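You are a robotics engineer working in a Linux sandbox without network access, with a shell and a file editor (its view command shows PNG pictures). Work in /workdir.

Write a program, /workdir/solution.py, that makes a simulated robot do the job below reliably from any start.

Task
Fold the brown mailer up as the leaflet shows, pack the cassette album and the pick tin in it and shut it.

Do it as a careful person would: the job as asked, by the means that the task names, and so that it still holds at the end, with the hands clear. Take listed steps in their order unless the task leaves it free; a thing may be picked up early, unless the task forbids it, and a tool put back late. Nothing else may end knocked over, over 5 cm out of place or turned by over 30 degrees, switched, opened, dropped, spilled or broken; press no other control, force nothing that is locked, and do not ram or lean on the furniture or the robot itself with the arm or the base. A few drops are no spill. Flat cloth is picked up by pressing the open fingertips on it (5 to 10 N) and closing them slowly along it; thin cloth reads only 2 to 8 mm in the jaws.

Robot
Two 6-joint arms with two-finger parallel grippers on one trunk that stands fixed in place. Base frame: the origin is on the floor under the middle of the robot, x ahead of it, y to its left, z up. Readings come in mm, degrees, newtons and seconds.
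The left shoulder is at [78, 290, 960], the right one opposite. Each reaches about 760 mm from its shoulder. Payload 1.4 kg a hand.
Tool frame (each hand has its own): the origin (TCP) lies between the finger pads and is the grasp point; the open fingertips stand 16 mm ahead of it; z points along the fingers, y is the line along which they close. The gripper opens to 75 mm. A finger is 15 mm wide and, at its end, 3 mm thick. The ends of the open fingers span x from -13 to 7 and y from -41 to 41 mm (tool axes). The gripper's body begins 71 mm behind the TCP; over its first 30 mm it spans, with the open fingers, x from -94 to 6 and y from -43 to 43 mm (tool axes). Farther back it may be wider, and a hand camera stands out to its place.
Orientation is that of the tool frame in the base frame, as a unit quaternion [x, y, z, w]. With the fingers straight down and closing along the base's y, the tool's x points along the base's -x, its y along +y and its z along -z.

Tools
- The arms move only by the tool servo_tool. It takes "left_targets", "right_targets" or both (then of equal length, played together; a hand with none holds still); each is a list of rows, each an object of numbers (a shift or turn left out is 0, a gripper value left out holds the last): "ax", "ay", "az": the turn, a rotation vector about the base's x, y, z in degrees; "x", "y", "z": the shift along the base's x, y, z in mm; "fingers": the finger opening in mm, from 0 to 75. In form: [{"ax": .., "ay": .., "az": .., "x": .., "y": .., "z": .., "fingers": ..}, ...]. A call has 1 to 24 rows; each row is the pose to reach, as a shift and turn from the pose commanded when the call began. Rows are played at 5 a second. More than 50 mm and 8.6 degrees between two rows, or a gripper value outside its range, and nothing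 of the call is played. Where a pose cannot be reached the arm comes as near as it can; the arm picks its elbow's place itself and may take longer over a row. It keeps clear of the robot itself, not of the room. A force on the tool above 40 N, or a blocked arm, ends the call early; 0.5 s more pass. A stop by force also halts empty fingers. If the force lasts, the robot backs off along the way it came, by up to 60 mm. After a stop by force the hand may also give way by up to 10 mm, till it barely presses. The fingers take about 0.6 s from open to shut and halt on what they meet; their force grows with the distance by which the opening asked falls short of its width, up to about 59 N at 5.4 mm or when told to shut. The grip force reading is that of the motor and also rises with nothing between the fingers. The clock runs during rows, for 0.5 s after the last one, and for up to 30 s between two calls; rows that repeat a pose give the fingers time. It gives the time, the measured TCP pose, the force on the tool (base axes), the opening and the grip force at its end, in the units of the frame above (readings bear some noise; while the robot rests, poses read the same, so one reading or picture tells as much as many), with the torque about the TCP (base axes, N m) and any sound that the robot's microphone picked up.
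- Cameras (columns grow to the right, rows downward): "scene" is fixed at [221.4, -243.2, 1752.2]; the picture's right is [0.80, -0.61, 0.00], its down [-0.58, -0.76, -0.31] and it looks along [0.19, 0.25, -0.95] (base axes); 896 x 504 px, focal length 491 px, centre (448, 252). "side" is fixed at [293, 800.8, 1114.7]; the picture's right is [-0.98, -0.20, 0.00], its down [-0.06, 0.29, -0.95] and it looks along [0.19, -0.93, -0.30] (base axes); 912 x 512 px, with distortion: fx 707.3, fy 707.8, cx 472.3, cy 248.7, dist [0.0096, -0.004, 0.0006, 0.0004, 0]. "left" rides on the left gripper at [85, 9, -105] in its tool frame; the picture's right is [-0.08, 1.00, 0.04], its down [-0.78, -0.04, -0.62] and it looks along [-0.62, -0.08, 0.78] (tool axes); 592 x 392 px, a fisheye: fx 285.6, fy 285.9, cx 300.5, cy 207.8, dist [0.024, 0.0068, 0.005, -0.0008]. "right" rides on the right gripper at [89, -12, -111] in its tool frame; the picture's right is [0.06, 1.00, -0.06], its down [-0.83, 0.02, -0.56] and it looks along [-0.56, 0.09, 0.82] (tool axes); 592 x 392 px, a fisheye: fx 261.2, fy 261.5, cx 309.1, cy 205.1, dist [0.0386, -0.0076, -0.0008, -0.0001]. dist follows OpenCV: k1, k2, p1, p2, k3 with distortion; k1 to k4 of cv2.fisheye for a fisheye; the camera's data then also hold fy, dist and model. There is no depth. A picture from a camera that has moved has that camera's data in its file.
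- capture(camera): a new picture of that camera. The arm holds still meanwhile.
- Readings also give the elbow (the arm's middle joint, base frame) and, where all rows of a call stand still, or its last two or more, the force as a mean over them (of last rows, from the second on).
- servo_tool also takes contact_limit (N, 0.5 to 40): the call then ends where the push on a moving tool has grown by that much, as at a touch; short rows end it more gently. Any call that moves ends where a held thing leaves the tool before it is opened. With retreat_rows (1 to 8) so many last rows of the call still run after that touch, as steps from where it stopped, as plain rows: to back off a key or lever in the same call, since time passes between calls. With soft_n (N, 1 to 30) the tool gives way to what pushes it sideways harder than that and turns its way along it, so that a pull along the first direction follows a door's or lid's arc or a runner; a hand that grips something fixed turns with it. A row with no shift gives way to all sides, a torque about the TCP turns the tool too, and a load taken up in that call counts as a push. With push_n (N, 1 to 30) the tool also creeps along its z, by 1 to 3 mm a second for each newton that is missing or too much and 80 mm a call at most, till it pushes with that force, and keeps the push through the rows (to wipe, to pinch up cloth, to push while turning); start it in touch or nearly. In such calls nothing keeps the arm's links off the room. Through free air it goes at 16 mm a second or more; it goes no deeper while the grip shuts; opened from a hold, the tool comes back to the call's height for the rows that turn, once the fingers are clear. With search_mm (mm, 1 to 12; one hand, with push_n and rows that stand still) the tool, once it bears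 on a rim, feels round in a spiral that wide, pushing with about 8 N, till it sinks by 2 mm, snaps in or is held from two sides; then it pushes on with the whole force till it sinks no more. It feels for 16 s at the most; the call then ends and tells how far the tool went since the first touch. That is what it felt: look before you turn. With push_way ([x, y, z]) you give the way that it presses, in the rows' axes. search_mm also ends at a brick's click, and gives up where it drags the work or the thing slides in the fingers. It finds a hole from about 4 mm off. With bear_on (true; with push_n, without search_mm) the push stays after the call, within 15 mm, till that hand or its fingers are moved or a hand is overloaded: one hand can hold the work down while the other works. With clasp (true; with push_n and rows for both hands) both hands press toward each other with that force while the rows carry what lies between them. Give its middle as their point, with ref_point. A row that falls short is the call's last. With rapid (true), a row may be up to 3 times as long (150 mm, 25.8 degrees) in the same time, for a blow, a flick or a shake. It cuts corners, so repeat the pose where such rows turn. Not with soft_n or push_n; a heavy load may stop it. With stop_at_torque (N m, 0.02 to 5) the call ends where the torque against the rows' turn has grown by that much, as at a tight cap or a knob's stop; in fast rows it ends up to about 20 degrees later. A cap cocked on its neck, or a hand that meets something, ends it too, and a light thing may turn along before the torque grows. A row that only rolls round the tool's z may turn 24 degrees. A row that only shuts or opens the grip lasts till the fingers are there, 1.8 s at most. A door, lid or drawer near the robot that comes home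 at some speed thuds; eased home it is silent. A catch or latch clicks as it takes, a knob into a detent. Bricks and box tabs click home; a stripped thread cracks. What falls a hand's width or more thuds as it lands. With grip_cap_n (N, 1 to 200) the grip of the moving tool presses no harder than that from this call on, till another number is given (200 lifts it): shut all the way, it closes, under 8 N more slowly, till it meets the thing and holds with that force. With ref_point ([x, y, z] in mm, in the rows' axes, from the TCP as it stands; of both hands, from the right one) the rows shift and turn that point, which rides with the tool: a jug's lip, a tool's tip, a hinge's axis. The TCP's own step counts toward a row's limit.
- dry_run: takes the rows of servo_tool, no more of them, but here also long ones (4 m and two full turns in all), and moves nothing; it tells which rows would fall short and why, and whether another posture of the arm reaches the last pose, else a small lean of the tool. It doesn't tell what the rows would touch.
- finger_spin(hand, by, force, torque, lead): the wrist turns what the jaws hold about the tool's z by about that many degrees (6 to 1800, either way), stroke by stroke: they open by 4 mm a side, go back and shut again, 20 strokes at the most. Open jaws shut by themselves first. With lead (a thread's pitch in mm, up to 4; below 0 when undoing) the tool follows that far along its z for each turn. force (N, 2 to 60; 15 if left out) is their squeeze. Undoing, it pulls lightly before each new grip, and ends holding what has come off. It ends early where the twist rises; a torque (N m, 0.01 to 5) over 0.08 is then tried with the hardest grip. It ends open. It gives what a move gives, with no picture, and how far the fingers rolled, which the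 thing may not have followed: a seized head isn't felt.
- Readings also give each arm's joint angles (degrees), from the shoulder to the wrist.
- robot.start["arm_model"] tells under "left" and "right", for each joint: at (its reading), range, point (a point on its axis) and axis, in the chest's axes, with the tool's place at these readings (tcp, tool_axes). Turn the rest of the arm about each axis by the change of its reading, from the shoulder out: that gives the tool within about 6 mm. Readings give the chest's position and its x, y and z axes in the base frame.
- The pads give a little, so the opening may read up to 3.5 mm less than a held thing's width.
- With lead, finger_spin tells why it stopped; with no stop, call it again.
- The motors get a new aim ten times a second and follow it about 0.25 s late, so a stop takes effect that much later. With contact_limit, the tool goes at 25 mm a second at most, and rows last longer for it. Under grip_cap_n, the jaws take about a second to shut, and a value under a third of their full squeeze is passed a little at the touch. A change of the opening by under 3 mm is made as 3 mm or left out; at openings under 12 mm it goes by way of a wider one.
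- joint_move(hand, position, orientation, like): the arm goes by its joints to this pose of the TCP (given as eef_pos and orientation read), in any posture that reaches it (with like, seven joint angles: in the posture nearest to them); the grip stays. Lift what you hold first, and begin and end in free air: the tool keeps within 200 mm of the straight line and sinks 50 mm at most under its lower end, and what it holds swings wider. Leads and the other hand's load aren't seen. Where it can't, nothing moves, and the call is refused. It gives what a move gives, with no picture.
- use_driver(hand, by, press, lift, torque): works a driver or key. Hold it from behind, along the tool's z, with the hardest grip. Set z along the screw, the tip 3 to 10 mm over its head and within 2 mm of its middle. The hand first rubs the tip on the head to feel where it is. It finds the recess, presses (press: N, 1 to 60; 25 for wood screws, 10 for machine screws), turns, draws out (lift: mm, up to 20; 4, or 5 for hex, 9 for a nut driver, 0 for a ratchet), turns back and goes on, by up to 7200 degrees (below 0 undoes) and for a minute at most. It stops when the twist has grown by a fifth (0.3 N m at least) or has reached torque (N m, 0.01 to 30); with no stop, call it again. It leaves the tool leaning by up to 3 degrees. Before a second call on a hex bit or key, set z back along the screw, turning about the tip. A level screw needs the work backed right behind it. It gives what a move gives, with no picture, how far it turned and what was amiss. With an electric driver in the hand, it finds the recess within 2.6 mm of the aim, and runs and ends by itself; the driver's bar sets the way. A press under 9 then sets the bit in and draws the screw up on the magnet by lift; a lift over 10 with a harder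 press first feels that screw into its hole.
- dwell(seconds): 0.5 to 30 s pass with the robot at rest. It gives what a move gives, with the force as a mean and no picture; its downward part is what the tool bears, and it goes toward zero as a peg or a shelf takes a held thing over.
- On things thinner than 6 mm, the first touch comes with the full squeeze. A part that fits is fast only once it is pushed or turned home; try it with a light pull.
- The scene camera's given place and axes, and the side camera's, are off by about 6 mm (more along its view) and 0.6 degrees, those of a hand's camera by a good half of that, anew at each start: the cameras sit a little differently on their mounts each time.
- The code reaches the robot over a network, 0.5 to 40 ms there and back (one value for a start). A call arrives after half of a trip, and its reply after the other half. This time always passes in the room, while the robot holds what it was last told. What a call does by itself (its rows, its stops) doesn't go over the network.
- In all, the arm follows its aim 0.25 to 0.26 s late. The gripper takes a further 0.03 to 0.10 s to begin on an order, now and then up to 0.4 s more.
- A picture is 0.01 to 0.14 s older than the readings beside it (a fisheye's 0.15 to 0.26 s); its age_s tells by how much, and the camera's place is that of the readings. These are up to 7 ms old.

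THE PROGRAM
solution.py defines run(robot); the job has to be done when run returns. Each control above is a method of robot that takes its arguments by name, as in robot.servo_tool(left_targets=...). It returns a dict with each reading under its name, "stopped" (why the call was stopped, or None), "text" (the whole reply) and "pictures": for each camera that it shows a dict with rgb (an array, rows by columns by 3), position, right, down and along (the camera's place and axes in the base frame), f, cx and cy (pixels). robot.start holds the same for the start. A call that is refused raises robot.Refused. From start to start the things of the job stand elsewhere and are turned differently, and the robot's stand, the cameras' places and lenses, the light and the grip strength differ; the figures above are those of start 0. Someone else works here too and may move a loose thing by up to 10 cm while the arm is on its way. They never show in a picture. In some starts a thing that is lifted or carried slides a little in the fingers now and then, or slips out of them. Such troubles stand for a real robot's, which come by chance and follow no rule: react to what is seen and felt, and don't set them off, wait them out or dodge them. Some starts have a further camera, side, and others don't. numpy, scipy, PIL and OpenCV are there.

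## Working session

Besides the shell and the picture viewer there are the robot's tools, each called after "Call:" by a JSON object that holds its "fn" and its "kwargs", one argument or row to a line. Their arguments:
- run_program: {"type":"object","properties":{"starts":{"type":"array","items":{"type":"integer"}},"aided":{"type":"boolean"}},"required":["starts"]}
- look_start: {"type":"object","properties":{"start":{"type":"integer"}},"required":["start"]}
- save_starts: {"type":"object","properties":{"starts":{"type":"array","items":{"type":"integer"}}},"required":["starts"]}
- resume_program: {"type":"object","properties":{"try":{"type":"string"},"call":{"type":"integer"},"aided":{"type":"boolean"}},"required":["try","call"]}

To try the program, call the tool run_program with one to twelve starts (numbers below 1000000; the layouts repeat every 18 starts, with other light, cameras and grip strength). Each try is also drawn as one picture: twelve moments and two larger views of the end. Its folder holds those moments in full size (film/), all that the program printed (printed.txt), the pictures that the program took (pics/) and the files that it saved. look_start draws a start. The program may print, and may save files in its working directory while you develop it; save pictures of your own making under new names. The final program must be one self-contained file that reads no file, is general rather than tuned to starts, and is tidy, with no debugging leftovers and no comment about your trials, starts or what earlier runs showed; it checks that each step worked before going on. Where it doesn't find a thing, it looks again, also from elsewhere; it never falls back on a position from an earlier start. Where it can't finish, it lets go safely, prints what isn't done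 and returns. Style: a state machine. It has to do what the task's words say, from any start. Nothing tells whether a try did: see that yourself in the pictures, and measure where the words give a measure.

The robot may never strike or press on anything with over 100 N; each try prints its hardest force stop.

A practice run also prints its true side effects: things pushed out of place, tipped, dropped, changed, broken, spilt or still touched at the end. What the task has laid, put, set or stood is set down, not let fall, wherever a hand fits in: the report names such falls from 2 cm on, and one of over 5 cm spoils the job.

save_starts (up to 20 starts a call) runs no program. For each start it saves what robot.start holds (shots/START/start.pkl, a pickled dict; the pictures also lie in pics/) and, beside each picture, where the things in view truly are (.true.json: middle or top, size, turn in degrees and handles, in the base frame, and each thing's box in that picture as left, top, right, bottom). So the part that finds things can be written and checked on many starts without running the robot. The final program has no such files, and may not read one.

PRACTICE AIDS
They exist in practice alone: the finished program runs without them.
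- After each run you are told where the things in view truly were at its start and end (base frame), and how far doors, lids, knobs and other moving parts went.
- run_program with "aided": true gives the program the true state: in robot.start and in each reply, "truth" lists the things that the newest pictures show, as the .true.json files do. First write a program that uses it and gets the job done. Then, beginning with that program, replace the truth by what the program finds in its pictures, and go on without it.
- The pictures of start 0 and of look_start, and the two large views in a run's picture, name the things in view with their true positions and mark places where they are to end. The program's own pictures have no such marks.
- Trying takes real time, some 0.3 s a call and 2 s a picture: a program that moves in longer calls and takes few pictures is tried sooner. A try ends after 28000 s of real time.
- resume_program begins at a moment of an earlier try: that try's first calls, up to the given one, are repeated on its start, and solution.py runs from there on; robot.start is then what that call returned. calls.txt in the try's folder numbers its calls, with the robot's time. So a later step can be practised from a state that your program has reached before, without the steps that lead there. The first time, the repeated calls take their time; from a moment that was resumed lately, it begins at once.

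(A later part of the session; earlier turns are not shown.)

```bash
cd /workdir && ls -R runs | head -50; cat runs/002_start0/calls.txt | cut -c1-300; cut -c1-1200 runs/002_start0/printed.txt | head -60
```

```text
runs:
002_start0

runs/002_start0:
calls.txt
film
film.png
pics
printed.txt
solution.py

runs/002_start0/film:
00_0s.png
01_0s.png
02_8s.png
03_8s.png
04_8s.png
05_8s.png
06_9s.png
07_9s.png
08_9s.png
09_9s.png
10_9s.png
11_9s.png

runs/002_start0/pics:
000_left.json
000_left.png
000_right.json
000_right.png
000_scene.json
000_scene.png
000_side.json
000_side.png
002_side.json
002_side.png
006_side.json
006_side.png
008_side.json
008_side.png
009_left.json
009_left.png
010_scene.json
010_scene.png
1 4.7 s servo_tool
2 4.7 s capture
3 4.7 s dry_run
4 7.7 s servo_tool
5 7.7 s capture
6 8.6 s servo_tool
7 8.6 s capture
8 8.7 s capture
9 8.7 s capture
3.13196063041687
{'stopped': None, 'text': 775, 't': 4.7, 'left_eef_pos': [302.5, 546.3, 970.8], 'left_orientation': [-0.001, 1.0, 0.007, 0.006], 'left_wrist_force': [-1.7, -1.6, -0.1], 'left_wrist_torque': [0.02, -0.04, 0.01], 'left_finger_gap': 75.1, 'left_grip_force': 0.0, 'left_joint angles': [-40.6, 22.6, 0.0, 79.4, 76.9, 90.2, -40.5], 'left_elbow': [152.2, 379.1, 1204.2], 'right_eef_pos': [265.5, -458.6, 970.2], 'right_orientation': [0.006, 1.0, -0.003, -0.002], 'right_wrist_force': [-0.3, -0.2, 0.2], 'right_wrist_torque': [-0.01, -0.03, 0.0], 'right_finger_gap': 75.1, 'right_grip_force': 0.2, 'right_joint angles': [-32.3, 5.2, 0.0, 101.5, 73.3, 90.5, -31.6], 'right_elbow': [97.2, -323.0, 1223.1], "left joints allow a turn about the tool's z of": [70.0, -170.0], 'chest position': [-0.2, 0.2, 960.0], 'chest axes': [[1.0, 0.0, 0.0], [0.0, 1.0, 0.0], [0.0, 0.0, 1.0]], 'truth': 12, 'pictures': []}
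t: 4.7
left_eef_pos: [302.5, 546.3, 970.8]
left_orientation: [-0.001, 1.0, 0.007, 0.006]
left_wrist_force: [-1.7, -1.6, -0.1]
left_wrist_torque: [0.02, -0.04, 0.01]
left_finger_gap: 75.1
left_grip_force: 0.0
left_joint angles: [-40.6, 22.6, 0.0, 79.4, 76.9, 90.2, -40.5]
left_elbow: [152.2, 379.1, 1204.2]
right_eef_pos: [265.5, -458.6, 970.2]
right_orientation: [0.006, 1.0, -0.003, -0.002]
right_wrist_force: [-0.3, -0.2, 0.2]
right_wrist_torque: [-0.01, -0.03, 0.0]
right_finger_gap: 75.1
right_grip_force: 0.2
right_joint angles: [-32.3, 5.2, 0.0, 101.5, 73.3, 90.5, -31.6]
right_elbow: [97.2, -323.0, 1223.1]
left joints allow a turn about the tool's z of: [70.0, -170.0]
chest position: [-0.2, 0.2, 960.0]
chest axes: [[1.0, 0.0, 0.0], [0.0, 1.0, 0.0], [0.0, 0.0, 1.0]]
1.1075339317321777
{'stopped': None, 'text': 5, 'taken': '', 'truth': 12, 'pictures': ['side']}
taken
['brown mailer', 'cassette album', 'brown mailer inside', 'pick tin', 'brown mailer right inner wall', 'hi-hat stand top cymbal', 'brown mailer right wall top', 'brown mailer left inner wall', 'brown mailer right front ear', 'brown mailer right outer wall', 'snare drum first tension screw', 'brown mailer left wall top']
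{'stopped': None, 'text': 171, 'left hand would fall short': 'row 1, 2 (row 1: joint 4 at its end (1 is at the shoulder); short by 14.0 mm and 0.0 degrees; no clear posture reaches the last pose from here)', 'truth': 12, 'pictures': []}
left hand would fall short: row 1, 2 (row 1: joint 4 at its end (1 is at the shoulder); short by 14.0 mm and 0.0 degrees; no clear posture reaches the last pose from here)
1.5223803520202637
{'stopped': None, 'text': 773, 't': 7.7, 'left_eef_pos': [301.8, 543.3, 970.5], 'left_orientation': [-0.694, 0.72, 0.002, -0.002], 'left_wrist_force': [1.3, 0.8, 0.8], 'left_wrist_torque': [-0.07, -0.03, 0.0], 'left_finger_gap': 30.4, 'left_grip_force': 0.1, 'left_joint angles': [-49.6, 23.5, 0.0, 78.2, 78.5, 90.3, 38.2], 'left_elbow': [141.0, 396.0, 1202.0], 'right_eef_pos': [265.5, -458.6, 970.2], 'right_orientation': [0.006, 1.0, -0.003, -0.002], 'right_wrist_force': [-0.1, -1.2, -0.5], 'right_wrist_torque': [0.01, -0.01, 0.0], 'right_finger_gap': 75.1, 'right_grip_force': 0.1, 'right_joint angles': [-32.3, 5.2, 0.0, 101.5, 73.3, 90.5, -31.6], 'right_elbow': [97.2, -323.0, 1223.1], "left joints allow a turn about the tool's z of": [160.0, -80.0], 'chest position': [-0.2, 0.2, 960.0], 'chest axes': [[1.0, 0.0, 0.0], [0.0, 1.0, 0.0], [0.0, 0.0, 1.0]], 'truth': 12, 'pictures': []}
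{'stopped': None, 'text': 847, 't': 8.6, 'left_eef_pos': [301.7, 543.9, 970.7], 'left_orientation': [-0.702, 0.712, 0.001, -0.001], 'left_wrist_force': [1.1, 1.3, 1.8], 'left_mean force': [1.52, 1.62, 0.2], 'left_wrist_torque': [-0.05, 0.02, 0.03], 'left_finger_gap': 0.0, 'left_grip_force': 40.8, 'left_joint angles': [-49.8, 23.4, 0.0, 78.4, 78.3, 90.2, 39.4], 'left_elbow': [141.0, 396.0, 1202.0], 'right_eef_pos': [265.5, -458.6, 970.2], 'right_orientation': [0.006, 1.0, -0.003, -0.002], 'right_wrist_force': [0.8, 0.0, 0.2], 'right_mean force': [-0.2, -0.08, -0.21], 'right_wrist_torque': [-0.03, -0.01, 0.01], 'right_finger_gap': 75.1, 'right_grip_force': 0.1, 'right_joint angles': [-32.3, 5.2, 0.0, 101.5, 73.3, 90.5, -31.6], 'right_elbow': [97.2, -323.0, 1223.1], "left joints allow a turn about the tool's z of": [160.0, -80.0], 'chest position': [-0.2, 0.2, 960.0], 'chest axes': [[1.0, 0.0, 0.0], [0.0, 1.0, 0.0], [0.0, 0.0, 1.0]], 'truth': 12, 'pictures': []}
['brown mailer', 'cassette album', 'brown mailer inside', 'pick tin', 'brown mailer right inner wall', 'hi-hat stand top cymbal', 'brown mailer right wall top', 'brown mailer left inner wall', 'brown mailer right front ear', 'brown mailer right outer wall', 'snare drum first tension screw', 'brown mailer left wall top']
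Traceback (most recent call last):
  File "solution.py", line 21, in run
    r=robot.joint_move(hand='right',position=[420,0,900],orientation=[0,1,0,0]); print(time.time()-t); show(r); print(r['text'])
Refused: it found no way there; nothing moved
```

```bash
cd /workdir && python3 -c "
import cv2,numpy as np
d='runs/002_start0/pics/'
a=cv2.imread(d+'002_side.png')[:,150:750];b=cv2.imread(d+'006_side.png')[:,150:750];c=cv2.imread(d+'008_side.png')[:,150:750]
l=cv2.imread(d+'009_left.png'); f=cv2.imread('runs/002_start0/film/11_9s.png'); print(f.shape, cv2.imread('runs/002_start0/film.png').shape)
row2=np.zeros((512,1800,3),np.uint8); row2[:392,:592]=l; f=cv2.resize(f,(int(f.shape[1]*512/f.shape[0]),512)); row2[:,600:600+f.shape[1]]=f[:,:1200]
cv2.imwrite('v/a.png',np.vstack([np.hstack([a,b,c]),row2]))
"
```

```text
(400, 640, 3) (1000, 1280, 3)
```

View /workdir/v/a.png

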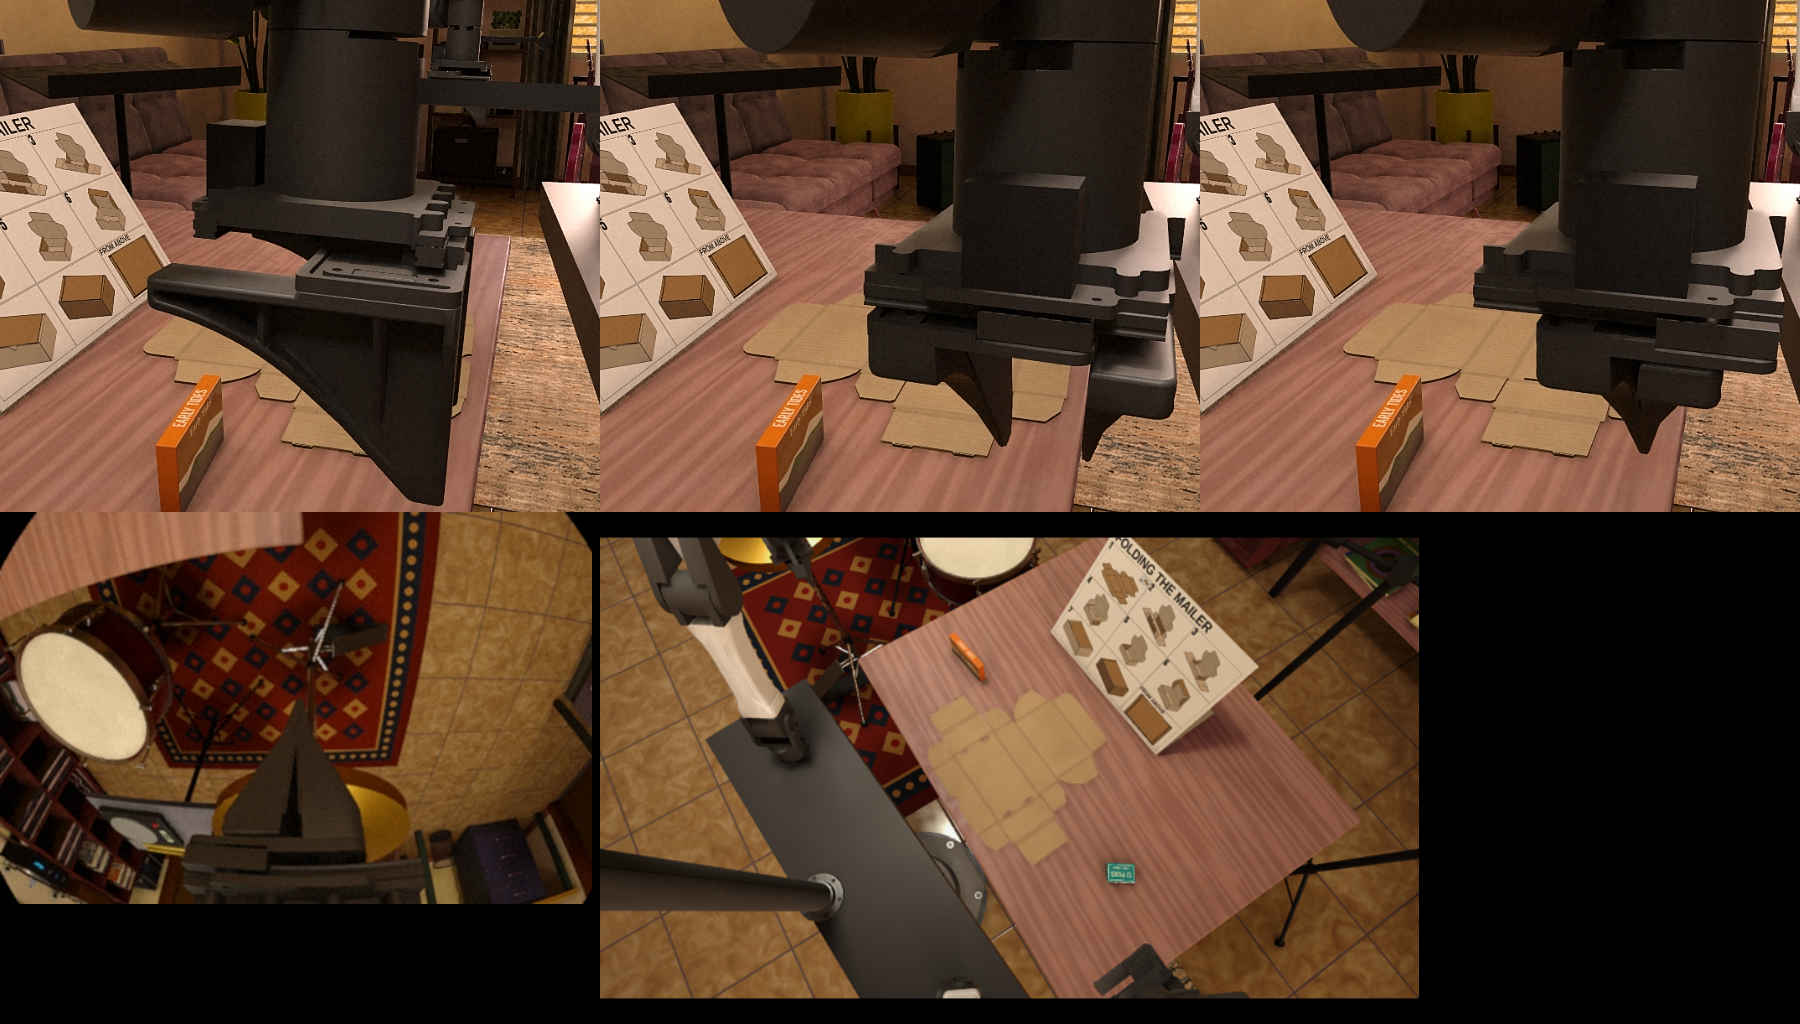

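```bash
cd /workdir && cat > dev/fitkin.py <<'EOF'
import pickle, numpy as np
from scipy.spatial.transform import Rotation as Rot
from scipy.optimize import least_squares
def R(ax,a): return Rot.from_euler(ax,a,degrees=True).as_matrix()
def fk(side,q,P):
    r0,l1,l2,a2,l3,l4,off,bx,by,bz=P
    s=1 if side=='left' else -1
    M=R('z',-s*q[0]); p=np.array([bx,s*by,bz])+M@[r0,0,0]
    M=M@R('y',q[1]); p=p+M@[0,0,l1]
    M=M@R('y',q[3]); p=p+M@R('y',-a2)@[0,0,l2]
    M=M@R('y',q[4]); p=p+M@[0,0,l3]
    M=M@R('x',-s*(q[5]-90))@R('z',-s*q[6])
    return p+M@[off,0,l4],M
D=[]
for i in range(18):
    s=pickle.load(open(f'shots/{i}/start.pkl','rb'))
    for h in('left','right'):
        m=s['arm_model'][h]
        D.append((h,m['at'],np.array(s[h+'_eef_pos']),Rot.from_quat(s[h+'_orientation']).as_matrix()))
    if i<5: print(s['chest position'],s['chest axes'],m['point'][0], np.array(m['tcp'])+s['chest position']-s[h+'_eef_pos'])
D.append(('left',[-49.8, 23.4, 0.0, 78.4, 78.3, 90.2, 39.4],np.array([301.7, 543.9, 970.7]),Rot.from_quat([-0.702, 0.712, 0.001, -0.001]).as_matrix()))
P0=np.array([20,264,252.24,13.76,73.9,166.9,44,60,300,960])
def res(P): return np.r_[np.concatenate([fk(h,q,P)[0]-p for h,q,p,_ in D]),0.01*(P-P0)]
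o=least_squares(res,P0); print(o.x.round(2),np.abs(o.fun).max(), np.abs(res(P0)).max())
print(max(np.degrees(Rot.from_matrix(fk(h,q,o.x)[1].T@M).magnitude()) for h,q,p,M in D))
EOF
python3 dev/fitkin.py
```

```text
[-0.2, 0.2, 960.0] [[1.0, -0.0003, 0.0], [0.0003, 1.0, 0.0], [0.0, 0.0, 1.0]] [60.0, -300.0, -40.9] [-0.1  0.4 -0.2]
[-0.0, -0.1, 959.8] [[1.0, -0.0003, 0.0], [0.0003, 1.0, 0.0], [0.0, 0.0, 1.0]] [60.0, -300.0, -40.9] [ 0.1  0.3 -0.2]
[-0.1, -0.1, 960.1] [[1.0, -0.0004, 0.0], [0.0004, 1.0, 0.0], [0.0, 0.0, 1.0]] [60.0, -300.0, -40.9] [ 0.   0.1 -0.1]
[-0.1, 0.0, 960.0] [[1.0, 0.0, 0.0], [0.0, 1.0, 0.0], [0.0, 0.0, 1.0]] [60.0, -300.0, -40.9] [-0.3  0.  -0.2]
[0.0, 0.0, 960.0] [[1.0, 0.0, 0.0], [0.0, 1.0, 0.0], [0.0, 0.0, 1.0]] [60.0, -300.0, -40.9] [ 0.  -0.1 -0.1]
[ 19.79 264.02 252.45  13.76  76.64 165.52  43.93  59.9  300.03 961.88] 0.38258992490455057 0.7484920060344393
0.14141508648169326
```

```bash
cd /workdir && cat > dev/lib0.py <<'EOF'
import json, pickle, numpy as np
from scipy.spatial.transform import Rotation as Rot, Slerp
HANDS=('left','right'); SIGN={'left':1,'right':-1}
def unit(v):
    v=np.asarray(v,float); return v/np.linalg.norm(v)
def rot(ax,a):
    c,s=np.cos(np.radians(a)),np.sin(np.radians(a))
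    return np.array({'x':[[1,0,0],[0,c,-s],[0,s,c]],'y':[[c,0,s],[0,1,0],[-s,0,c]],'z':[[c,-s,0],[s,c,0],[0,0,1]]}[ax],float)
def frame(z,x):
    z=unit(z); x=np.asarray(x,float); x=unit(x-z*(x@z)); return np.column_stack([x,np.cross(z,x),z])
LIM=np.array([[-148,173],[-88,118],[2,175],[-88,88],[2,178],[-118,118]],float)
def fk(h,q):
    s=SIGN[h]; M=rot('z',-s*q[0]); p=np.array([60,s*300,960.])+M@[20,0,0]
    M=M@rot('y',q[1]); p=p+M@[0,0,264]
    M=M@rot('y',q[2]); p=p+M@[-60,0,245]
    M=M@rot('y',q[3]); p=p+M@[0,0,73.9]
    M=M@rot('x',-s*(q[4]-90))@rot('z',-s*q[5])
    return p+M@[44,0,166.9],M
def ik(h,p,R):
    s=SIGN[h]; w=p-R@[44,0,166.9]-[60,s*300,960]
    yaw=np.degrees(np.arctan2(w[1],w[0])); L=rot('z',-yaw)@R
    phi=np.degrees(np.arctan2(L[0,2],L[2,2]))%360
    W=rot('y',-phi)@L; a5=np.degrees(np.arctan2(-W[1,2],W[2,2])); W=rot('x',-a5)@W
    a6=np.degrees(np.arctan2(W[1,0],W[0,0]))
    r=np.hypot(w[0],w[1])-20-73.9*np.sin(np.radians(phi)); z=w[2]-73.9*np.cos(np.radians(phi))
    d=np.hypot(r,z); l1,l2=264,252.24
    e=np.degrees(np.arccos(np.clip((d*d-l1*l1-l2*l2)/(2*l1*l2),-1,1)))
    q2=np.degrees(np.arctan2(r,z)-np.arctan2(l2*np.sin(np.radians(e)),l1+l2*np.cos(np.radians(e))))
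    q=np.array([-s*yaw,q2,e+13.76,phi-q2-e-13.76,90-s*a5,-s*a6])
    return q,min(np.min(q-LIM[:,0]),np.min(LIM[:,1]-q),(l1+l2-d))
TIP=np.array([0,0,16.])
class Bot:
    def __init__(s,robot,state=None):
        s.r=robot; s.last=robot.start; s.n=0; s.f=open('log.txt','w'); s.truth={}; s.rec=[]
        s.cmd={h:s.pose(h) for h in HANDS}
        if state:
            s.cmd={h:(np.array(state['cmd'][h][0]),np.array(state['cmd'][h][1])) for h in HANDS}; s.n=state['n']
        s.note(robot.start)
    def note(s,r):
        for t in r.get('truth',[]): s.truth[t['name'].replace('brown mailer ','')]=t
    def log(s,*a): print(*a,file=s.f,flush=True)
    def pose(s,h): return np.array(s.last[h+'_eef_pos']),Rot.from_quat(s.last[h+'_orientation']).as_matrix()
    def call(s,name,**k):
        r=getattr(s.r,name)(**k); s.n+=1; s.note(r)
        if 'left_eef_pos' in r: s.last=r
        s.reply=r
        return r
    def save(s):
        s.rec.append(dict(n=s.n,cmd={h:[s.cmd[h][0].tolist(),s.cmd[h][1].tolist()] for h in HANDS},last={k:v for k,v in s.last.items() if k not in('pictures','truth','arm_model')},truth=s.reply.get('truth')))
        json.dump(s.rec,open('rec.json','w'))
    def ang(s):
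        ab=lambda n:''.join(w[0] for w in n.replace('brown mailer ','').split())
        o=[]
        for t in s.reply.get('truth',[]):
            if t['name']=='brown mailer': o.append(f"box{[int(x) for x in t['centre']]},{t['yaw']:.0f},{t['tilt']}")
            elif 'now' in t and 'mailer' in t['name']: o.append(f"{ab(t['name'])}={t['now']:.0f}")
        return ' '.join(o)
    def cap(s,*cams):
        for c in cams:
            r=s.call('capture',camera=c); s.save()
        s.log(s.n,'cap',cams,s.ang()); return r['pictures'][c]
    def move(s,step=20,turn=8,hold=0,tag='',**k):
        """left/right: list of (tip position, R, fingers)"""
        paths={h:k.pop(h) for h in HANDS if h in k}
        paths={h:(p if isinstance(p,list) else [p]) for h,p in paths.items()}
        rows={h:[] for h in paths}; cur={h:s.cmd[h] for h in paths}
        for i in range(max(len(p) for p in paths.values())):
            goal={}
            for h,p in paths.items():
                w=p[min(i,len(p)-1)]; R=cur[h][1] if w[1] is None else w[1]
                goal[h]=((cur[h][0]+cur[h][1]@TIP if w[0] is None else np.asarray(w[0],float))-R@TIP,R,w[2] if len(w)>2 else None)
            n=max(max(np.linalg.norm(g[0]-cur[h][0])/step,np.degrees(Rot.from_matrix(g[1]@cur[h][1].T).magnitude())/turn) for h,g in goal.items())
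            n=max(1,int(np.ceil(n-1e-6)))
            for h,g in goal.items():
                rv=Rot.from_matrix(g[1]@cur[h][1].T).as_rotvec()
                for j in range(1,n+1):
                    rows[h].append((cur[h][0]+(g[0]-cur[h][0])*j/n,Rot.from_rotvec(rv*j/n).as_matrix()@cur[h][1],g[2]))
                cur[h]=g[:2]
        for h in rows: rows[h]+=[rows[h][-1]]*hold
        N=len(next(iter(rows.values())))
        for a in range(0,N,24):
            args={}
            for h in rows:
                L=[]
                for p,R,g in rows[h][a:a+24]:
                    d=p-s.cmd[h][0]; v=np.degrees(Rot.from_matrix(R@s.cmd[h][1].T).as_rotvec())
                    row=dict(zip(('x','y','z','ax','ay','az'),map(float,np.r_[d,v])))
                    if g is not None: row['fingers']=float(g)
                    L.append(row)
                args[h+'_targets']=L
            r=s.call('servo_tool',**args,**k)
            for h in rows: s.cmd[h]=rows[h][a:a+24][-1][:2] if not r['stopped'] else s.pose(h)
            s.save()
            extra={k:v for k,v in r.items() if not k.startswith(('left_','right_','chest','left joints','right joints')) and k not in('text','t','truth','pictures') and v}
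            if extra: s.log('   !!',s.n,extra)
            if r['stopped']: break
        o=f"{s.n} {tag} "
        for h in rows:
            p,R=s.pose(h); e=p+R@TIP-s.cmd[h][0]-s.cmd[h][1]@TIP
            o+=f"{h[0]}:{s.loc(p+R@TIP).round(1).tolist()} e{e.round(1).tolist()} F{np.round(r.get(h+'_mean force',r[h+'_wrist_force']),1).tolist()} g{r[h+'_finger_gap']} m{ik(h,*s.cmd[h])[1]:.0f} "
        s.log(o,s.ang()); return r
    def setbox(s,c,yaw):
        s.O=np.array(c,float); s.B=rot('z',yaw+90)
    def P(s,u,v,z): return s.O+s.B@[u,v,z]
    def F(s,z,x): return s.B@frame(z,x)
    def loc(s,p): return s.B.T@(p-s.O)
def sd(a): return np.sin(np.radians(a))
def cd(a): return np.cos(np.radians(a))
EOF
cat > dev/mk.sh <<'EOF'
#!/bin/bash
# usage: mk.sh exp.py [run call]
cd /workdir
{ cat dev/lib0.py; if [ -n "$2" ]; then python3 -c "
import json,glob
d=glob.glob('runs/$2*')[0]
r=[x for x in json.load(open(d+'/rec.json')) if x['n']==$3][0]
print('STATE=',dict(n=r['n'],cmd=r['cmd']))"; else echo "STATE=None"; fi; cat $1; } > solution.py
EOF
chmod +x dev/mk.sh
cat > dev/e1.py <<'EOF'
def run(robot):
    b=Bot(robot,STATE); b.setbox([386,23,737],-93); P,F=b.P,b.F
    RL=F([0,-sd(15),-cd(15)],[-1,0,0])
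    RR=F([0,sd(35),-cd(35)],[-1,0,0])
    b.move(left=(P(0,20,120),RL,75),right=(P(0,-240,120),RR,75),step=40,hold=2); b.cap('left','right')
    b.move(left=(P(0,20,30),RL,40),right=(P(0,-240,30),RR,0),hold=2); b.cap('left','right','side')
    for z in (20,15,10,5,0,-5,-10):
        b.move(left=(P(0,20,z+5),RL),right=(P(0,-240,z),RR),hold=2,tag=f'z{z}')
    b.cap('left','right','side')
EOF
dev/mk.sh dev/e1.py
```

```text
(no output)
```

Call:
{"fn": "run_program", "kwargs": {
  "starts": [0],
  "aided": true
}}

```text
start 0: the program ran to its end; ended at 13 s after 17 calls; force stops 0; side effects: order is still touched; picture: runs/003_start0/film.png
truly, at the start (base frame, mm): brown mailer middle [386.0, 23.0, 739.0], turned -93.0 degrees; cassette album middle [509.0, 304.0, 771.0], turned -88.0 degrees; brown mailer inside top [390.0, 23.0, 740.0], turned -93.0 degrees; pick tin middle [470.0, -324.0, 746.0], turned 140.0 degrees; brown mailer left front ear middle [308.0, 147.0, 739.0], turned to -0.0 degrees (shut 90.0, open 0.0); brown mailer left outer wall middle [393.0, 151.0, 739.0], turned to -0.0 degrees (shut 90.0, open 0.0); brown mailer left wall top middle [394.0, 183.0, 739.0], turned to 0.0 degrees (shut 90.0, open 0.0); brown mailer front wall middle [301.0, 27.0, 739.0], turned to 0.0 degrees (shut 90.0, open 0.0); brown mailer left inner wall middle [396.0, 215.0, 739.0], turned to 0.0 degrees (shut 90.0, open 0.0); brown mailer left back ear middle [477.0, 139.0, 739.0], turned to 0.0 degrees (shut 90.0, open 0.0); brown mailer back wall middle [472.0, 19.0, 739.0], turned to -0.0 degrees (shut 90.0, open 0.0); brown mailer right front ear middle [296.0, -93.0, 739.0], turned to -0.0 degrees (shut 90.0, open 0.0); brown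 mailer right outer wall middle [380.0, -104.0, 739.0], turned to -0.0 degrees (shut 90.0, open 0.0); brown mailer left lid wing middle [562.0, 123.0, 739.0], turned to 0.0 degrees (shut 90.0, open 0.0); brown mailer lid middle [556.0, 15.0, 739.0], turned to -0.0 degrees (shut 90.0, open 0.0); brown mailer right wall top middle [378.0, -137.0, 739.0], turned to 0.0 degrees (shut 90.0, open 0.0)
truly, at the end (base frame, mm): brown mailer middle [386.0, 23.0, 739.0], turned -93.0 degrees; cassette album middle [509.0, 304.0, 771.0], turned -88.0 degrees; brown mailer inside top [390.0, 23.0, 740.0], turned -93.0 degrees; pick tin middle [470.0, -324.0, 746.0], turned 140.0 degrees; brown mailer right inner wall middle [377.0, -169.0, 739.0], turned to -0.0 degrees (shut 90.0, open 0.0); brown mailer back wall middle [472.0, 19.0, 739.0], turned to 0.0 degrees (shut 90.0, open 0.0); brown mailer front wall middle [301.0, 27.0, 739.0], turned to 0.0 degrees (shut 90.0, open 0.0); brown mailer right wall top middle [378.0, -137.0, 739.0], turned to -0.0 degrees (shut 90.0, open 0.0); brown mailer left outer wall middle [393.0, 151.0, 739.0], turned to 0.0 degrees (shut 90.0, open 0.0); brown mailer right outer wall middle [380.0, -104.0, 739.0], turned to 0.0 degrees (shut 90.0, open 0.0); brown mailer left back ear middle [477.0, 139.0, 739.0], turned to 0.0 degrees (shut 90.0, open 0.0); brown mailer left front ear middle [308.0, 147.0, 739.0], turned to 0.0 degrees (shut 90.0, open 0.0); brown mailer left wall top middle [394.0, 183.0, 739.0], turned to 0.0 degrees (shut 90.0, open 0.0); brown mailer right front ear middle [296.0, -93.0, 739.0], turned to 0.0 degrees (shut 90.0, open 0.0); brown mailer right back ear middle [465.0, -101.0, 739.0], turned to 0.0 degrees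 (shut 90.0, open 0.0); brown mailer lid middle [556.0, 15.0, 739.0], turned to -0.0 degrees (shut 90.0, open 0.0)
truly, parts that move: brown mailer left front ear turns from 90 (shut) to 0 (open) degrees: -0 at the start, -0 to -0 on the way, 0 at the end; brown mailer left outer wall turns from 90 (shut) to 0 (open) degrees: -0 at the start, -0 to -0 on the way, 0 at the end; brown mailer left wall top turns from 90 (shut) to 0 (open) degrees: 0 at the start, 0 to 0 on the way, 0 at the end; brown mailer front wall turns from 90 (shut) to 0 (open) degrees: 0 at the start, 0 to 0 on the way, 0 at the end; brown mailer left inner wall turns from 90 (shut) to 0 (open) degrees: 0 at the start, 0 to 0 on the way, 0 at the end; brown mailer left back ear turns from 90 (shut) to 0 (open) degrees: 0 at the start, 0 to 0 on the way, 0 at the end; brown mailer back wall turns from 90 (shut) to 0 (open) degrees: -0 at the start, -0 to -0 on the way, 0 at the end; brown mailer right front ear turns from 90 (shut) to 0 (open) degrees: -0 at the start, -0 to -0 on the way, 0 at the end
```

```bash
cd /workdir && ls runs/003_start0; cut -c1-170 runs/003_start0/log.txt; cat > dev/mont.py <<'EOF'
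import sys,glob,cv2,numpy as np
# mont.py run cols height names...
d=glob.glob(f'/workdir/runs/{sys.argv[1]}*')[0]; cols=int(sys.argv[2]); H=int(sys.argv[3]); ims=[]
for n in sys.argv[4:]:
    crop=None
    if ':' in n: n,c=n.split(':'); crop=list(map(int,c.split(',')))
    for f in sorted(glob.glob(f'{d}/{n}.png') or glob.glob(f'{d}/pics/{n}.png')):
        im=cv2.imread(f)
        if crop: im=im[crop[1]:crop[3],crop[0]:crop[2]]
        im=cv2.resize(im,(int(im.shape[1]*H/im.shape[0]),H),interpolation=cv2.INTER_AREA if H<im.shape[0] else cv2.INTER_CUBIC)
        im=(255*(im/255.)**0.75).astype(np.uint8)
        cv2.putText(im,f.split('/')[-1][:-4],(4,16),0,0.5,(0,255,255),1); ims.append(im)
rows=[np.hstack(ims[i:i+cols]) for i in range(0,len(ims),cols)]; W=max(r.shape[1] for r in rows)
cv2.imwrite('/workdir/v/a.png',np.vstack([np.pad(r,((0,0),(0,W-r.shape[1]),(0,0))) for r in rows]))
EOF
python3 dev/mont.py 003 3 392 002_left 003_right 005_left 015_left 016_right 017_side:250,100,850,500
```

```text
calls.txt
film
film.png
log.txt
pics
printed.txt
rec.json
solution.py
1  l:[-0.9, 21.8, 120.2] e[-0.9, 1.8, 0.2] F[-1.6, 0.6, -0.2] g75.1 m34 r:[-2.1, -241.9, 119.7] e[-2.2, -1.7, -0.3] F[-1.2, 0.4, -0.2] g75.1 m39  box[386, 23, 739],-93,0 
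3 cap ('left', 'right') box[386, 23, 739],-93,0 riw=0 fw=0 bw=-0 rwt=0 low=-0 lfe=-0 row=-0 lbe=0 lwt=0 rfe=-0 rbe=0 liw=0
4  l:[0.1, 20.0, 31.7] e[0.1, -0.0, 1.7] F[0.1, 0.6, 0.8] g40.0 m50 r:[-0.6, -241.5, 30.4] e[-0.7, -1.5, 0.4] F[0.3, 0.5, 0.7] g0.0 m53  box[386, 23, 739],-93,0 riw=0 bw=
7 cap ('left', 'right', 'side') box[386, 23, 739],-93,0 riw=0 bw=-0 fw=0 rwt=0 low=-0 row=-0 lbe=0 lfe=-0 lwt=0 rfe=-0 rbe=0 l=-0
8 z20 l:[-0.2, 20.3, 26.4] e[-0.2, 0.3, 1.4] F[-0.2, 0.3, 0.8] g40.0 m51 r:[-0.6, -241.7, 19.9] e[-0.7, -1.7, -0.1] F[-0.1, 0.1, 0.2] g0.0 m53  box[386, 23, 739],-93,0 ri
9 z15 l:[-0.0, 20.6, 22.8] e[-0.0, 0.6, 2.8] F[-0.2, 0.0, 0.6] g40.0 m52 r:[-0.9, -241.4, 15.4] e[-1.0, -1.4, 0.4] F[-0.8, 0.2, 0.9] g0.0 m53  box[386, 23, 739],-93,0 riw
10 z10 l:[-0.0, 20.2, 17.3] e[-0.0, 0.2, 2.3] F[0.0, 0.2, 1.0] g40.0 m52 r:[-1.1, -241.4, 10.4] e[-1.2, -1.3, 0.4] F[-1.2, 0.3, 0.9] g0.0 m53  box[386, 23, 739],-93,0 riw
11 z5 l:[-0.1, 20.3, 12.2] e[-0.1, 0.3, 2.2] F[0.2, -0.4, 0.6] g40.0 m53 r:[-0.4, -241.4, 5.0] e[-0.5, -1.4, 0.0] F[-0.7, 0.3, 1.2] g0.0 m53  box[386, 23, 739],-93,0 riw=
12 z0 l:[-0.6, 20.7, 9.4] e[-0.6, 0.7, 4.4] F[-0.4, 1.7, 6.3] g40.0 m54 r:[-0.7, -241.6, 0.0] e[-0.8, -1.6, 0.0] F[-0.9, 0.2, 0.7] g0.0 m53  box[386, 23, 739],-93,0 riw=0
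13 z-5 l:[-1.2, 20.6, 8.6] e[-1.1, 0.6, 8.6] F[-0.9, 3.2, 15.3] g40.0 m55 r:[-0.6, -241.3, -5.0] e[-0.7, -1.3, 0.0] F[-0.8, 0.5, 1.0] g0.0 m53  box[386, 23, 739],-93,0 ri
14 z-10 l:[-1.4, 20.8, 7.7] e[-1.4, 0.9, 12.7] F[0.2, 4.6, 24.0] g40.0 m56 r:[-1.2, -240.1, -6.6] e[-1.2, -0.0, 3.4] F[-1.9, -3.2, 7.4] g0.0 m53  box[386, 23, 739],-93,0 
17 cap ('left', 'right', 'side') box[386, 23, 739],-93,0 riw=-0 bw=0 fw=0 rwt=-0 low=0 row=0 lbe=0 lfe=0 lwt=0 rfe=0 rbe=0 l=-0
```

View /workdir/v/a.png

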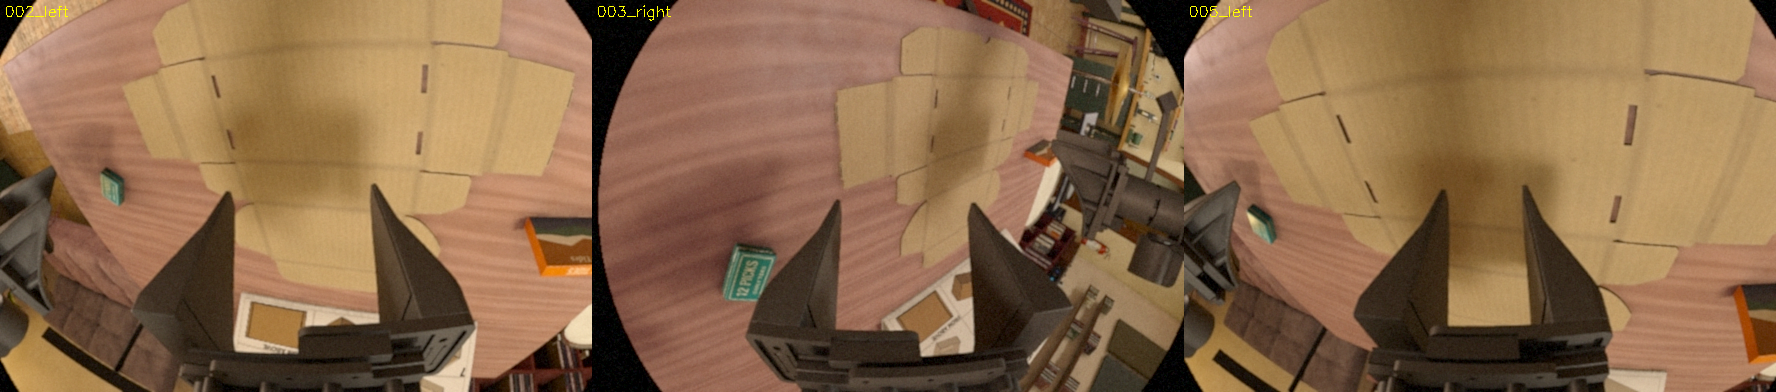

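```bash
cd /workdir && ls runs/003_start0/pics | grep png | tr '\n' ' '; cat > dev/e2.py <<'EOF'
def run(robot):
    b=Bot(robot,STATE); b.setbox([386,23,737],-93); P,F=b.P,b.F
    RL=F([0,-sd(15),-cd(15)],[-1,0,0])
    RR=F([0,sd(35),-cd(35)],[-1,0,0])
    b.move(left=(P(0,20,2),RL),right=(P(0,-240,-7),RR),hold=2)
    for v in (-230,-224,-220,-216,-212,-208):
        b.move(right=(P(0,v,-7),RR),hold=2,tag=f'v{v}')
    b.cap('right')
    for v,z in ((-208,-4),(-206,-1),(-204,3),(-200,10),(-190,15),(-170,20),(-150,25),(-130,30),(-110,35),(-95,40),(-85,40)):
        b.move(right=(P(0,v,z),RR),hold=2,step=5,tag=f'v{v},{z}')
        if z in(3,20): b.cap('right','left')
    b.cap('side')
    b.move(right=(P(0,-160,40),RR),hold=2,step=10)
    for i in range(3):
        b.call('dwell',seconds=3); b.log(b.ang())
    b.cap('side')
EOF
dev/mk.sh dev/e2.py 003 17
```

```text
000_left.png 000_right.png 000_scene.png 000_side.png 002_left.png 003_right.png 005_left.png 006_right.png 007_side.png 017_left.png 018_right.png 019_side.png 
```

Call:
{"fn": "resume_program", "kwargs": {
  "try": "003_start0",
  "call": 17,
  "aided": true
}}

```text
start 0: the program ran to its end; ended at 52 s after 29 calls; force stops 2, the hardest at 41 N; side effects: order is still touched; picture: runs/004_start0/film.png
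truly, at the start (base frame, mm): brown mailer middle [386.0, 23.0, 739.0], turned -93.0 degrees; cassette album middle [509.0, 304.0, 771.0], turned -88.0 degrees; brown mailer inside top [390.0, 23.0, 740.0], turned -93.0 degrees; pick tin middle [470.0, -324.0, 746.0], turned 140.0 degrees; brown mailer left front ear middle [308.0, 147.0, 739.0], turned to -0.0 degrees (shut 90.0, open 0.0); brown mailer left outer wall middle [393.0, 151.0, 739.0], turned to -0.0 degrees (shut 90.0, open 0.0); brown mailer left wall top middle [394.0, 183.0, 739.0], turned to 0.0 degrees (shut 90.0, open 0.0); brown mailer front wall middle [301.0, 27.0, 739.0], turned to 0.0 degrees (shut 90.0, open 0.0); brown mailer left inner wall middle [396.0, 215.0, 739.0], turned to 0.0 degrees (shut 90.0, open 0.0); brown mailer left back ear middle [477.0, 139.0, 739.0], turned to 0.0 degrees (shut 90.0, open 0.0); brown mailer back wall middle [472.0, 19.0, 739.0], turned to -0.0 degrees (shut 90.0, open 0.0); brown mailer right front ear middle [296.0, -93.0, 739.0], turned to -0.0 degrees (shut 90.0, open 0.0); brown mailer right outer wall middle [380.0, -104.0, 739.0], turned to -0.0 degrees (shut 90.0, open 0.0); brown mailer left lid wing middle [562.0, 123.0, 739.0], turned to 0.0 degrees (shut 90.0, open 0.0); brown mailer lid middle [556.0, 15.0, 739.0], turned to -0.0 degrees (shut 90.0, open 0.0); brown mailer right wall top middle [378.0, -137.0, 739.0], turned to 0.0 degrees (shut 90.0, open 0.0)
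truly, at the end (base frame, mm): brown mailer middle [387.0, 25.0, 739.0], turned -93.0 degrees; cassette album middle [509.0, 304.0, 771.0], turned -88.0 degrees; brown mailer inside top [390.0, 25.0, 740.0], turned -93.0 degrees; pick tin middle [470.0, -324.0, 746.0], turned 140.0 degrees; brown mailer right inner wall middle [377.0, -167.0, 739.0], turned to -0.0 degrees (shut 90.0, open 0.0); brown mailer right wall top middle [378.0, -135.0, 739.0], turned to -0.0 degrees (shut 90.0, open 0.0); brown mailer right outer wall middle [380.0, -103.0, 739.0], turned to 0.0 degrees (shut 90.0, open 0.0); brown mailer back wall middle [472.0, 20.0, 739.0], turned to -0.0 degrees (shut 90.0, open 0.0); brown mailer front wall middle [301.0, 29.0, 739.0], turned to 0.0 degrees (shut 90.0, open 0.0); brown mailer left outer wall middle [393.0, 152.0, 739.0], turned to 0.0 degrees (shut 90.0, open 0.0); brown mailer right front ear middle [296.0, -91.0, 739.0], turned to 0.0 degrees (shut 90.0, open 0.0); brown mailer right back ear middle [465.0, -99.0, 739.0], turned to 0.0 degrees (shut 90.0, open 0.0); brown mailer left back ear middle [477.0, 140.0, 739.0], turned to 0.0 degrees (shut 90.0, open 0.0); brown mailer left front ear middle [308.0, 149.0, 739.0], turned to 0.0 degrees (shut 90.0, open 0.0); brown mailer left wall top middle [395.0, 185.0, 739.0], turned to -0.0 degrees (shut 90.0, open 0.0); brown mailer lid middle [556.0, 16.0, 739.0], turned to 0.0 degrees (shut 90.0, open 0.0)
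truly, parts that move: brown mailer left front ear turns from 90 (shut) to 0 (open) degrees: -0 at the start, -0 to -0 on the way, 0 at the end; brown mailer left outer wall turns from 90 (shut) to 0 (open) degrees: -0 at the start, -0 to -0 on the way, 0 at the end; brown mailer left wall top turns from 90 (shut) to 0 (open) degrees: 0 at the start, 0 to 0 on the way, -0 at the end; brown mailer front wall turns from 90 (shut) to 0 (open) degrees: 0 at the start, 0 to 0 on the way, 0 at the end; brown mailer left inner wall turns from 90 (shut) to 0 (open) degrees: 0 at the start, 0 to 0 on the way, 0 at the end; brown mailer left back ear turns from 90 (shut) to 0 (open) degrees: 0 at the start, 0 to 0 on the way, 0 at the end; brown mailer back wall turns from 90 (shut) to 0 (open) degrees: -0 at the start, -0 to -0 on the way, -0 at the end; brown mailer right front ear turns from 90 (shut) to 0 (open) degrees: -0 at the start, -0 to -0 on the way, 0 at the end
```

```bash
cd /workdir && d=$(ls -d runs/* | tail -1); cut -c1-190 $d/log.txt; ls $d/pics | grep png | tr '\n' ' '; tail -3 $d/calls.txt
```

```text
18  l:[-1.3, 20.4, 9.2] e[-1.3, 0.5, 7.2] F[0.7, 2.6, 14.7] g40.0 m54 r:[-1.3, -240.2, -6.2] e[-1.3, -0.1, 0.8] F[0.3, -3.9, 5.7] g0.0 m53  box[386, 23, 739],-93,0 riw=-0 bw=0 fw=0 rwt=-0 lo
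19 v-230 r:[-1.1, -236.2, -6.1] e[-1.5, -6.2, 0.9] F[0.9, -9.6, 8.9] g0.0 m53  box[386, 23, 739],-93,0 riw=-0 rwt=-0 bw=0 fw=0 low=0 row=0 lbe=0 lfe=0 lwt=-0 rfe=0 rbe=0 l=-0
20 v-224 r:[-1.5, -234.9, -6.5] e[-2.1, -10.8, 0.5] F[0.1, -15.9, 15.5] g0.0 m53  box[386, 23, 739],-93,0 riw=-0 rwt=-0 bw=0 fw=0 low=0 row=0 lbe=0 lfe=0 lwt=-0 rfe=0 rbe=0 l=-0
21 v-220 r:[-1.6, -234.3, -6.4] e[-2.3, -14.2, 0.6] F[-0.7, -19.0, 19.0] g0.0 m53  box[386, 23, 739],-93,0 riw=-0 rwt=-0 bw=0 fw=0 low=0 row=0 lbe=0 lfe=0 lwt=-0 rfe=0 rbe=0 l=-0
22 v-216 r:[-1.8, -233.4, -6.7] e[-2.7, -17.3, 0.3] F[-1.0, -22.6, 23.3] g0.0 m53  box[386, 23, 739],-93,0 riw=-0 rwt=-0 bw=0 fw=0 low=0 row=0 lbe=0 lfe=0 lwt=-0 rfe=0 rbe=-0 l=-0
23 v-212 r:[-2.6, -232.9, -7.0] e[-3.7, -20.7, -0.0] F[-0.1, -25.3, 26.3] g0.0 m53  box[386, 23, 739],-93,0 riw=-0 rwt=-0 bw=0 fw=0 low=0 row=-0 lbe=0 lfe=0 lwt=-0 rfe=0 rbe=-0 l=-0
   !! 24 {'stopped': 'stopped in row 3 (right hand): the force on the tool passed its limit at 41 N (the readings are from after the stop); the commanded pose is now the measured one', 'stop
24 v-208 r:[-2.3, -231.1, -4.1] e[-0.0, -0.0, -0.0] F[-1.1, -27.8, 28.5] g0.0 m58  box[386, 23, 739],-93,0 riw=0 rwt=-0 bw=0 fw=0 low=0 row=-0 lbe=0 lfe=0 lwt=-0 rfe=0 rbe=-0 l=-0
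25 cap ('right',) box[386, 23, 739],-93,0 riw=0 rwt=-0 bw=0 fw=0 low=0 row=-0 lbe=0 lfe=0 lwt=-0 rfe=0 rbe=-0 l=-0
   !! 26 {'stops so far': '1, the hardest at 41 N'}
26 v-208,-4 r:[-3.0, -227.0, -5.7] e[-4.0, -18.8, -1.7] F[-0.8, -20.5, 22.4] g0.3 m53  box[386, 23, 739],-93,0 riw=0 rwt=0 bw=-0 fw=0 low=0 row=-0 lbe=0 lfe=0 lwt=-0 rfe=-0 rbe=-0 l=-0
   !! 27 {'stopped': 'stopped in row 3 (right hand): the force on the tool passed its limit at 40 N (the readings are from after the stop); the commanded pose is now the measured one', 'stop
27 v-206,-1 r:[-2.0, -221.9, -4.5] e[-0.0, 0.0, 0.0] F[-0.4, -19.4, 19.6] g0.0 m57  box[386, 23, 739],-93,0 riw=-0 rwt=-0 bw=-0 fw=0 row=0 low=0 lbe=0 lfe=0 rfe=-0 lwt=-0 rbe=-0 l=-0
   !! 28 {'stops so far': '2, the hardest at 41 N'}
28 v-204,3 r:[-2.1, -213.1, -1.6] e[-2.5, -8.9, -4.6] F[1.0, -2.7, 0.0] g0.0 m53  box[387, 25, 739],-93,0 riw=-0 rwt=-0 bw=-0 fw=0 row=0 low=0 lbe=0 lfe=0 rfe=0 rbe=0 lwt=-0 l=0
30 cap ('right', 'left') box[387, 25, 739],-93,0 riw=-0 rwt=-0 bw=-0 fw=0 row=0 low=0 lbe=0 lfe=0 rfe=0 rbe=0 lwt=-0 l=0
   !! 31 {'stops so far': '2, the hardest at 41 N'}
31 v-200,10 r:[-1.3, -205.9, 5.7] e[-1.6, -5.8, -4.3] F[0.5, -0.2, -1.1] g0.0 m53  box[387, 25, 739],-93,0 riw=-0 rwt=-0 bw=-0 fw=0 row=0 low=0 rfe=0 lbe=0 lfe=0 rbe=0 lwt=-0 l=0
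   !! 32 {'stops so far': '2, the hardest at 41 N'}
32 v-190,15 r:[-2.0, -195.3, 11.0] e[-2.3, -5.1, -4.0] F[1.3, -0.1, -1.2] g0.0 m53  box[387, 25, 739],-93,0 riw=-0 rwt=-0 row=0 bw=-0 fw=0 low=0 rfe=0 rbe=0 lbe=0 lfe=0 lwt=-0 l=0
   !! 33 {'stops so far': '2, the hardest at 41 N'}
33 v-170,20 r:[-3.8, -175.1, 17.1] e[-4.1, -4.9, -2.9] F[1.6, -0.5, -1.2] g0.0 m54  box[387, 25, 739],-93,0 riw=-0 rwt=-0 row=0 bw=-0 fw=0 low=0 rfe=0 rbe=0 lbe=0 lfe=0 lwt=-0 l=0
35 cap ('right', 'left') box[387, 25, 739],-93,0 riw=-0 rwt=-0 row=0 bw=-0 fw=0 low=0 rfe=0 rbe=0 lbe=0 lfe=0 lwt=-0 l=0
   !! 36 {'stops so far': '2, the hardest at 41 N'}
36 v-150,25 r:[-3.3, -154.5, 22.8] e[-3.5, -4.3, -2.2] F[0.0, -0.3, -0.9] g0.0 m54  box[387, 25, 739],-93,0 rwt=-0 riw=-0 row=0 bw=-0 fw=0 rfe=0 rbe=0 low=0 lbe=0 lfe=0 lwt=-0 l=0
   !! 37 {'stops so far': '2, the hardest at 41 N'}
37 v-130,30 r:[-4.1, -134.0, 27.9] e[-4.3, -3.8, -2.1] F[0.4, -0.3, -1.3] g0.0 m55  box[387, 25, 739],-93,0 rwt=-0 row=0 riw=-0 bw=-0 fw=0 rfe=0 rbe=0 low=0 lbe=0 lfe=0 lwt=-0 l=0
   !! 38 {'stops so far': '2, the hardest at 41 N'}
38 v-110,35 r:[-4.3, -113.4, 33.4] e[-4.4, -3.1, -1.6] F[-0.1, -0.4, -0.8] g0.0 m55  box[387, 25, 739],-93,0 row=0 rwt=-0 riw=-0 bw=-0 fw=0 rfe=0 rbe=0 low=0 lbe=0 lfe=0 lwt=-0 l=0
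   !! 39 {'stops so far': '2, the hardest at 41 N'}
39 v-95,40 r:[-3.6, -98.8, 37.9] e[-3.8, -3.6, -2.1] F[-0.2, -0.5, -1.1] g0.0 m56  box[387, 25, 739],-93,0 row=0 rwt=-0 bw=-0 fw=0 riw=-0 rfe=0 rbe=0 low=0 lbe=0 lfe=0 lwt=-0 l=0
   !! 40 {'stops so far': '2, the hardest at 41 N'}
40 v-85,40 r:[-3.9, -88.0, 39.9] e[-4.1, -2.8, -0.1] F[-1.1, -0.4, 0.3] g0.0 m56  box[387, 25, 739],-93,0 row=0 rwt=-0 bw=-0 fw=0 rfe=0 riw=-0 rbe=0 low=0 lbe=0 lfe=0 lwt=-0 l=0
41 cap ('side',) box[387, 25, 739],-93,0 row=0 rwt=-0 bw=-0 fw=0 rfe=0 riw=-0 rbe=0 low=0 lbe=0 lfe=0 lwt=-0 l=0
   !! 42 {'stops so far': '2, the hardest at 41 N'}
42  r:[-0.5, -163.2, 36.6] e[-0.7, -3.2, -3.4] F[1.9, 0.3, -0.8] g0.0 m54  box[387, 25, 739],-93,0 riw=-0 rwt=-0 row=0 bw=-0 fw=0 low=0 rfe=0 rbe=0 lbe=0 lfe=0 lwt=-0 l=0
box[387, 25, 739],-93,0 riw=-0 rwt=-0 row=0 bw=-0 fw=0 low=0 rfe=0 rbe=0 lbe=0 lfe=0 lwt=-0 l=0
box[387, 25, 739],-93,0 riw=-0 rwt=-0 row=0 bw=-0 fw=0 low=0 rfe=0 rbe=0 lbe=0 lfe=0 lwt=-0 l=0
box[387, 25, 739],-93,0 riw=-0 rwt=-0 row=0 bw=-0 fw=0 low=0 rfe=0 rbe=0 lbe=0 lfe=0 lwt=-0 l=0
46 cap ('side',) box[387, 25, 739],-93,0 riw=-0 rwt=-0 row=0 bw=-0 fw=0 low=0 rfe=0 rbe=0 lbe=0 lfe=0 lwt=-0 l=0
020_side.png 029_right.png 034_right.png 035_left.png 040_right.png 041_left.png 048_side.png 056_side.png 44 48.7 s dwell
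45 52.2 s dwell
46 52.2 s capture
```

```bash
cd /workdir && sed -i "s/k not in('text','t','truth','pictures') and v}/k not in('text','t','truth','pictures','stops so far') and v}/" dev/lib0.py && python3 - <<'EOF'
s=open('/workdir/dev/lib0.py').read()
s=s.replace("""elif 'now' in t and 'mailer' in t['name']: o""","""elif 'now' in t and 'mailer' in t['name'] and abs(t['now'])>0.6: o""")
s=s.replace("""s.log(o,s.ang()); return r""","""s.log(o.replace(', ',' '),s.ang().replace(', ',' ')); return r""")
open('/workdir/dev/lib0.py','w').write(s)
EOF
cat > dev/last.sh <<'EOF'
#!/bin/bash
cd /workdir; d=$(ls -d runs/* | tail -1); echo $d; cut -c1-${1:-200} $d/log.txt; ls $d/pics | grep png | sed 's/.png//' | tr '\n' ' '
EOF
chmod +x dev/last.sh
cat > dev/e2.py <<'EOF'
def run(robot):
    b=Bot(robot,STATE); b.setbox([386,23,737],-93); P,F=b.P,b.F
    RL=F([0,-sd(15),-cd(15)],[-1,0,0])
    RR=F([0,sd(9),-cd(9)],[-1,0,0])
    o=RR@[0,37.5,0]
    b.move(left=(P(0,20,2),RL),right=(P(0,-240,30),None),hold=2)
    b.move(right=[(P(0,-232,30)+o,RR,75),(P(0,-232,5)+o,RR,75)],hold=2)
    for z in range(2,-20,-2):
        r=b.move(right=(P(0,-232,z)+o,RR),hold=2,tag=f'z{z}')
        if r['right_mean force'][2]>2.5: break
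    for v in (-226,-220,-214,-208):
        b.move(right=(P(0,v,z)+o,RR),hold=2,step=3,tag=f'v{v}')
    b.cap('right')
    for v,dz in ((-208,4),(-208,8),(-207,14),(-204,22),(-198,32),(-188,40),(-175,40)):
        b.move(right=(P(0,v,z+dz)+o,RR),hold=2,step=5,tag=f'v{v},{dz}')
        if dz in(14,32): b.cap('right')
    b.cap('side')
EOF
dev/mk.sh dev/e2.py 003 17
```

```text
(no output)
```

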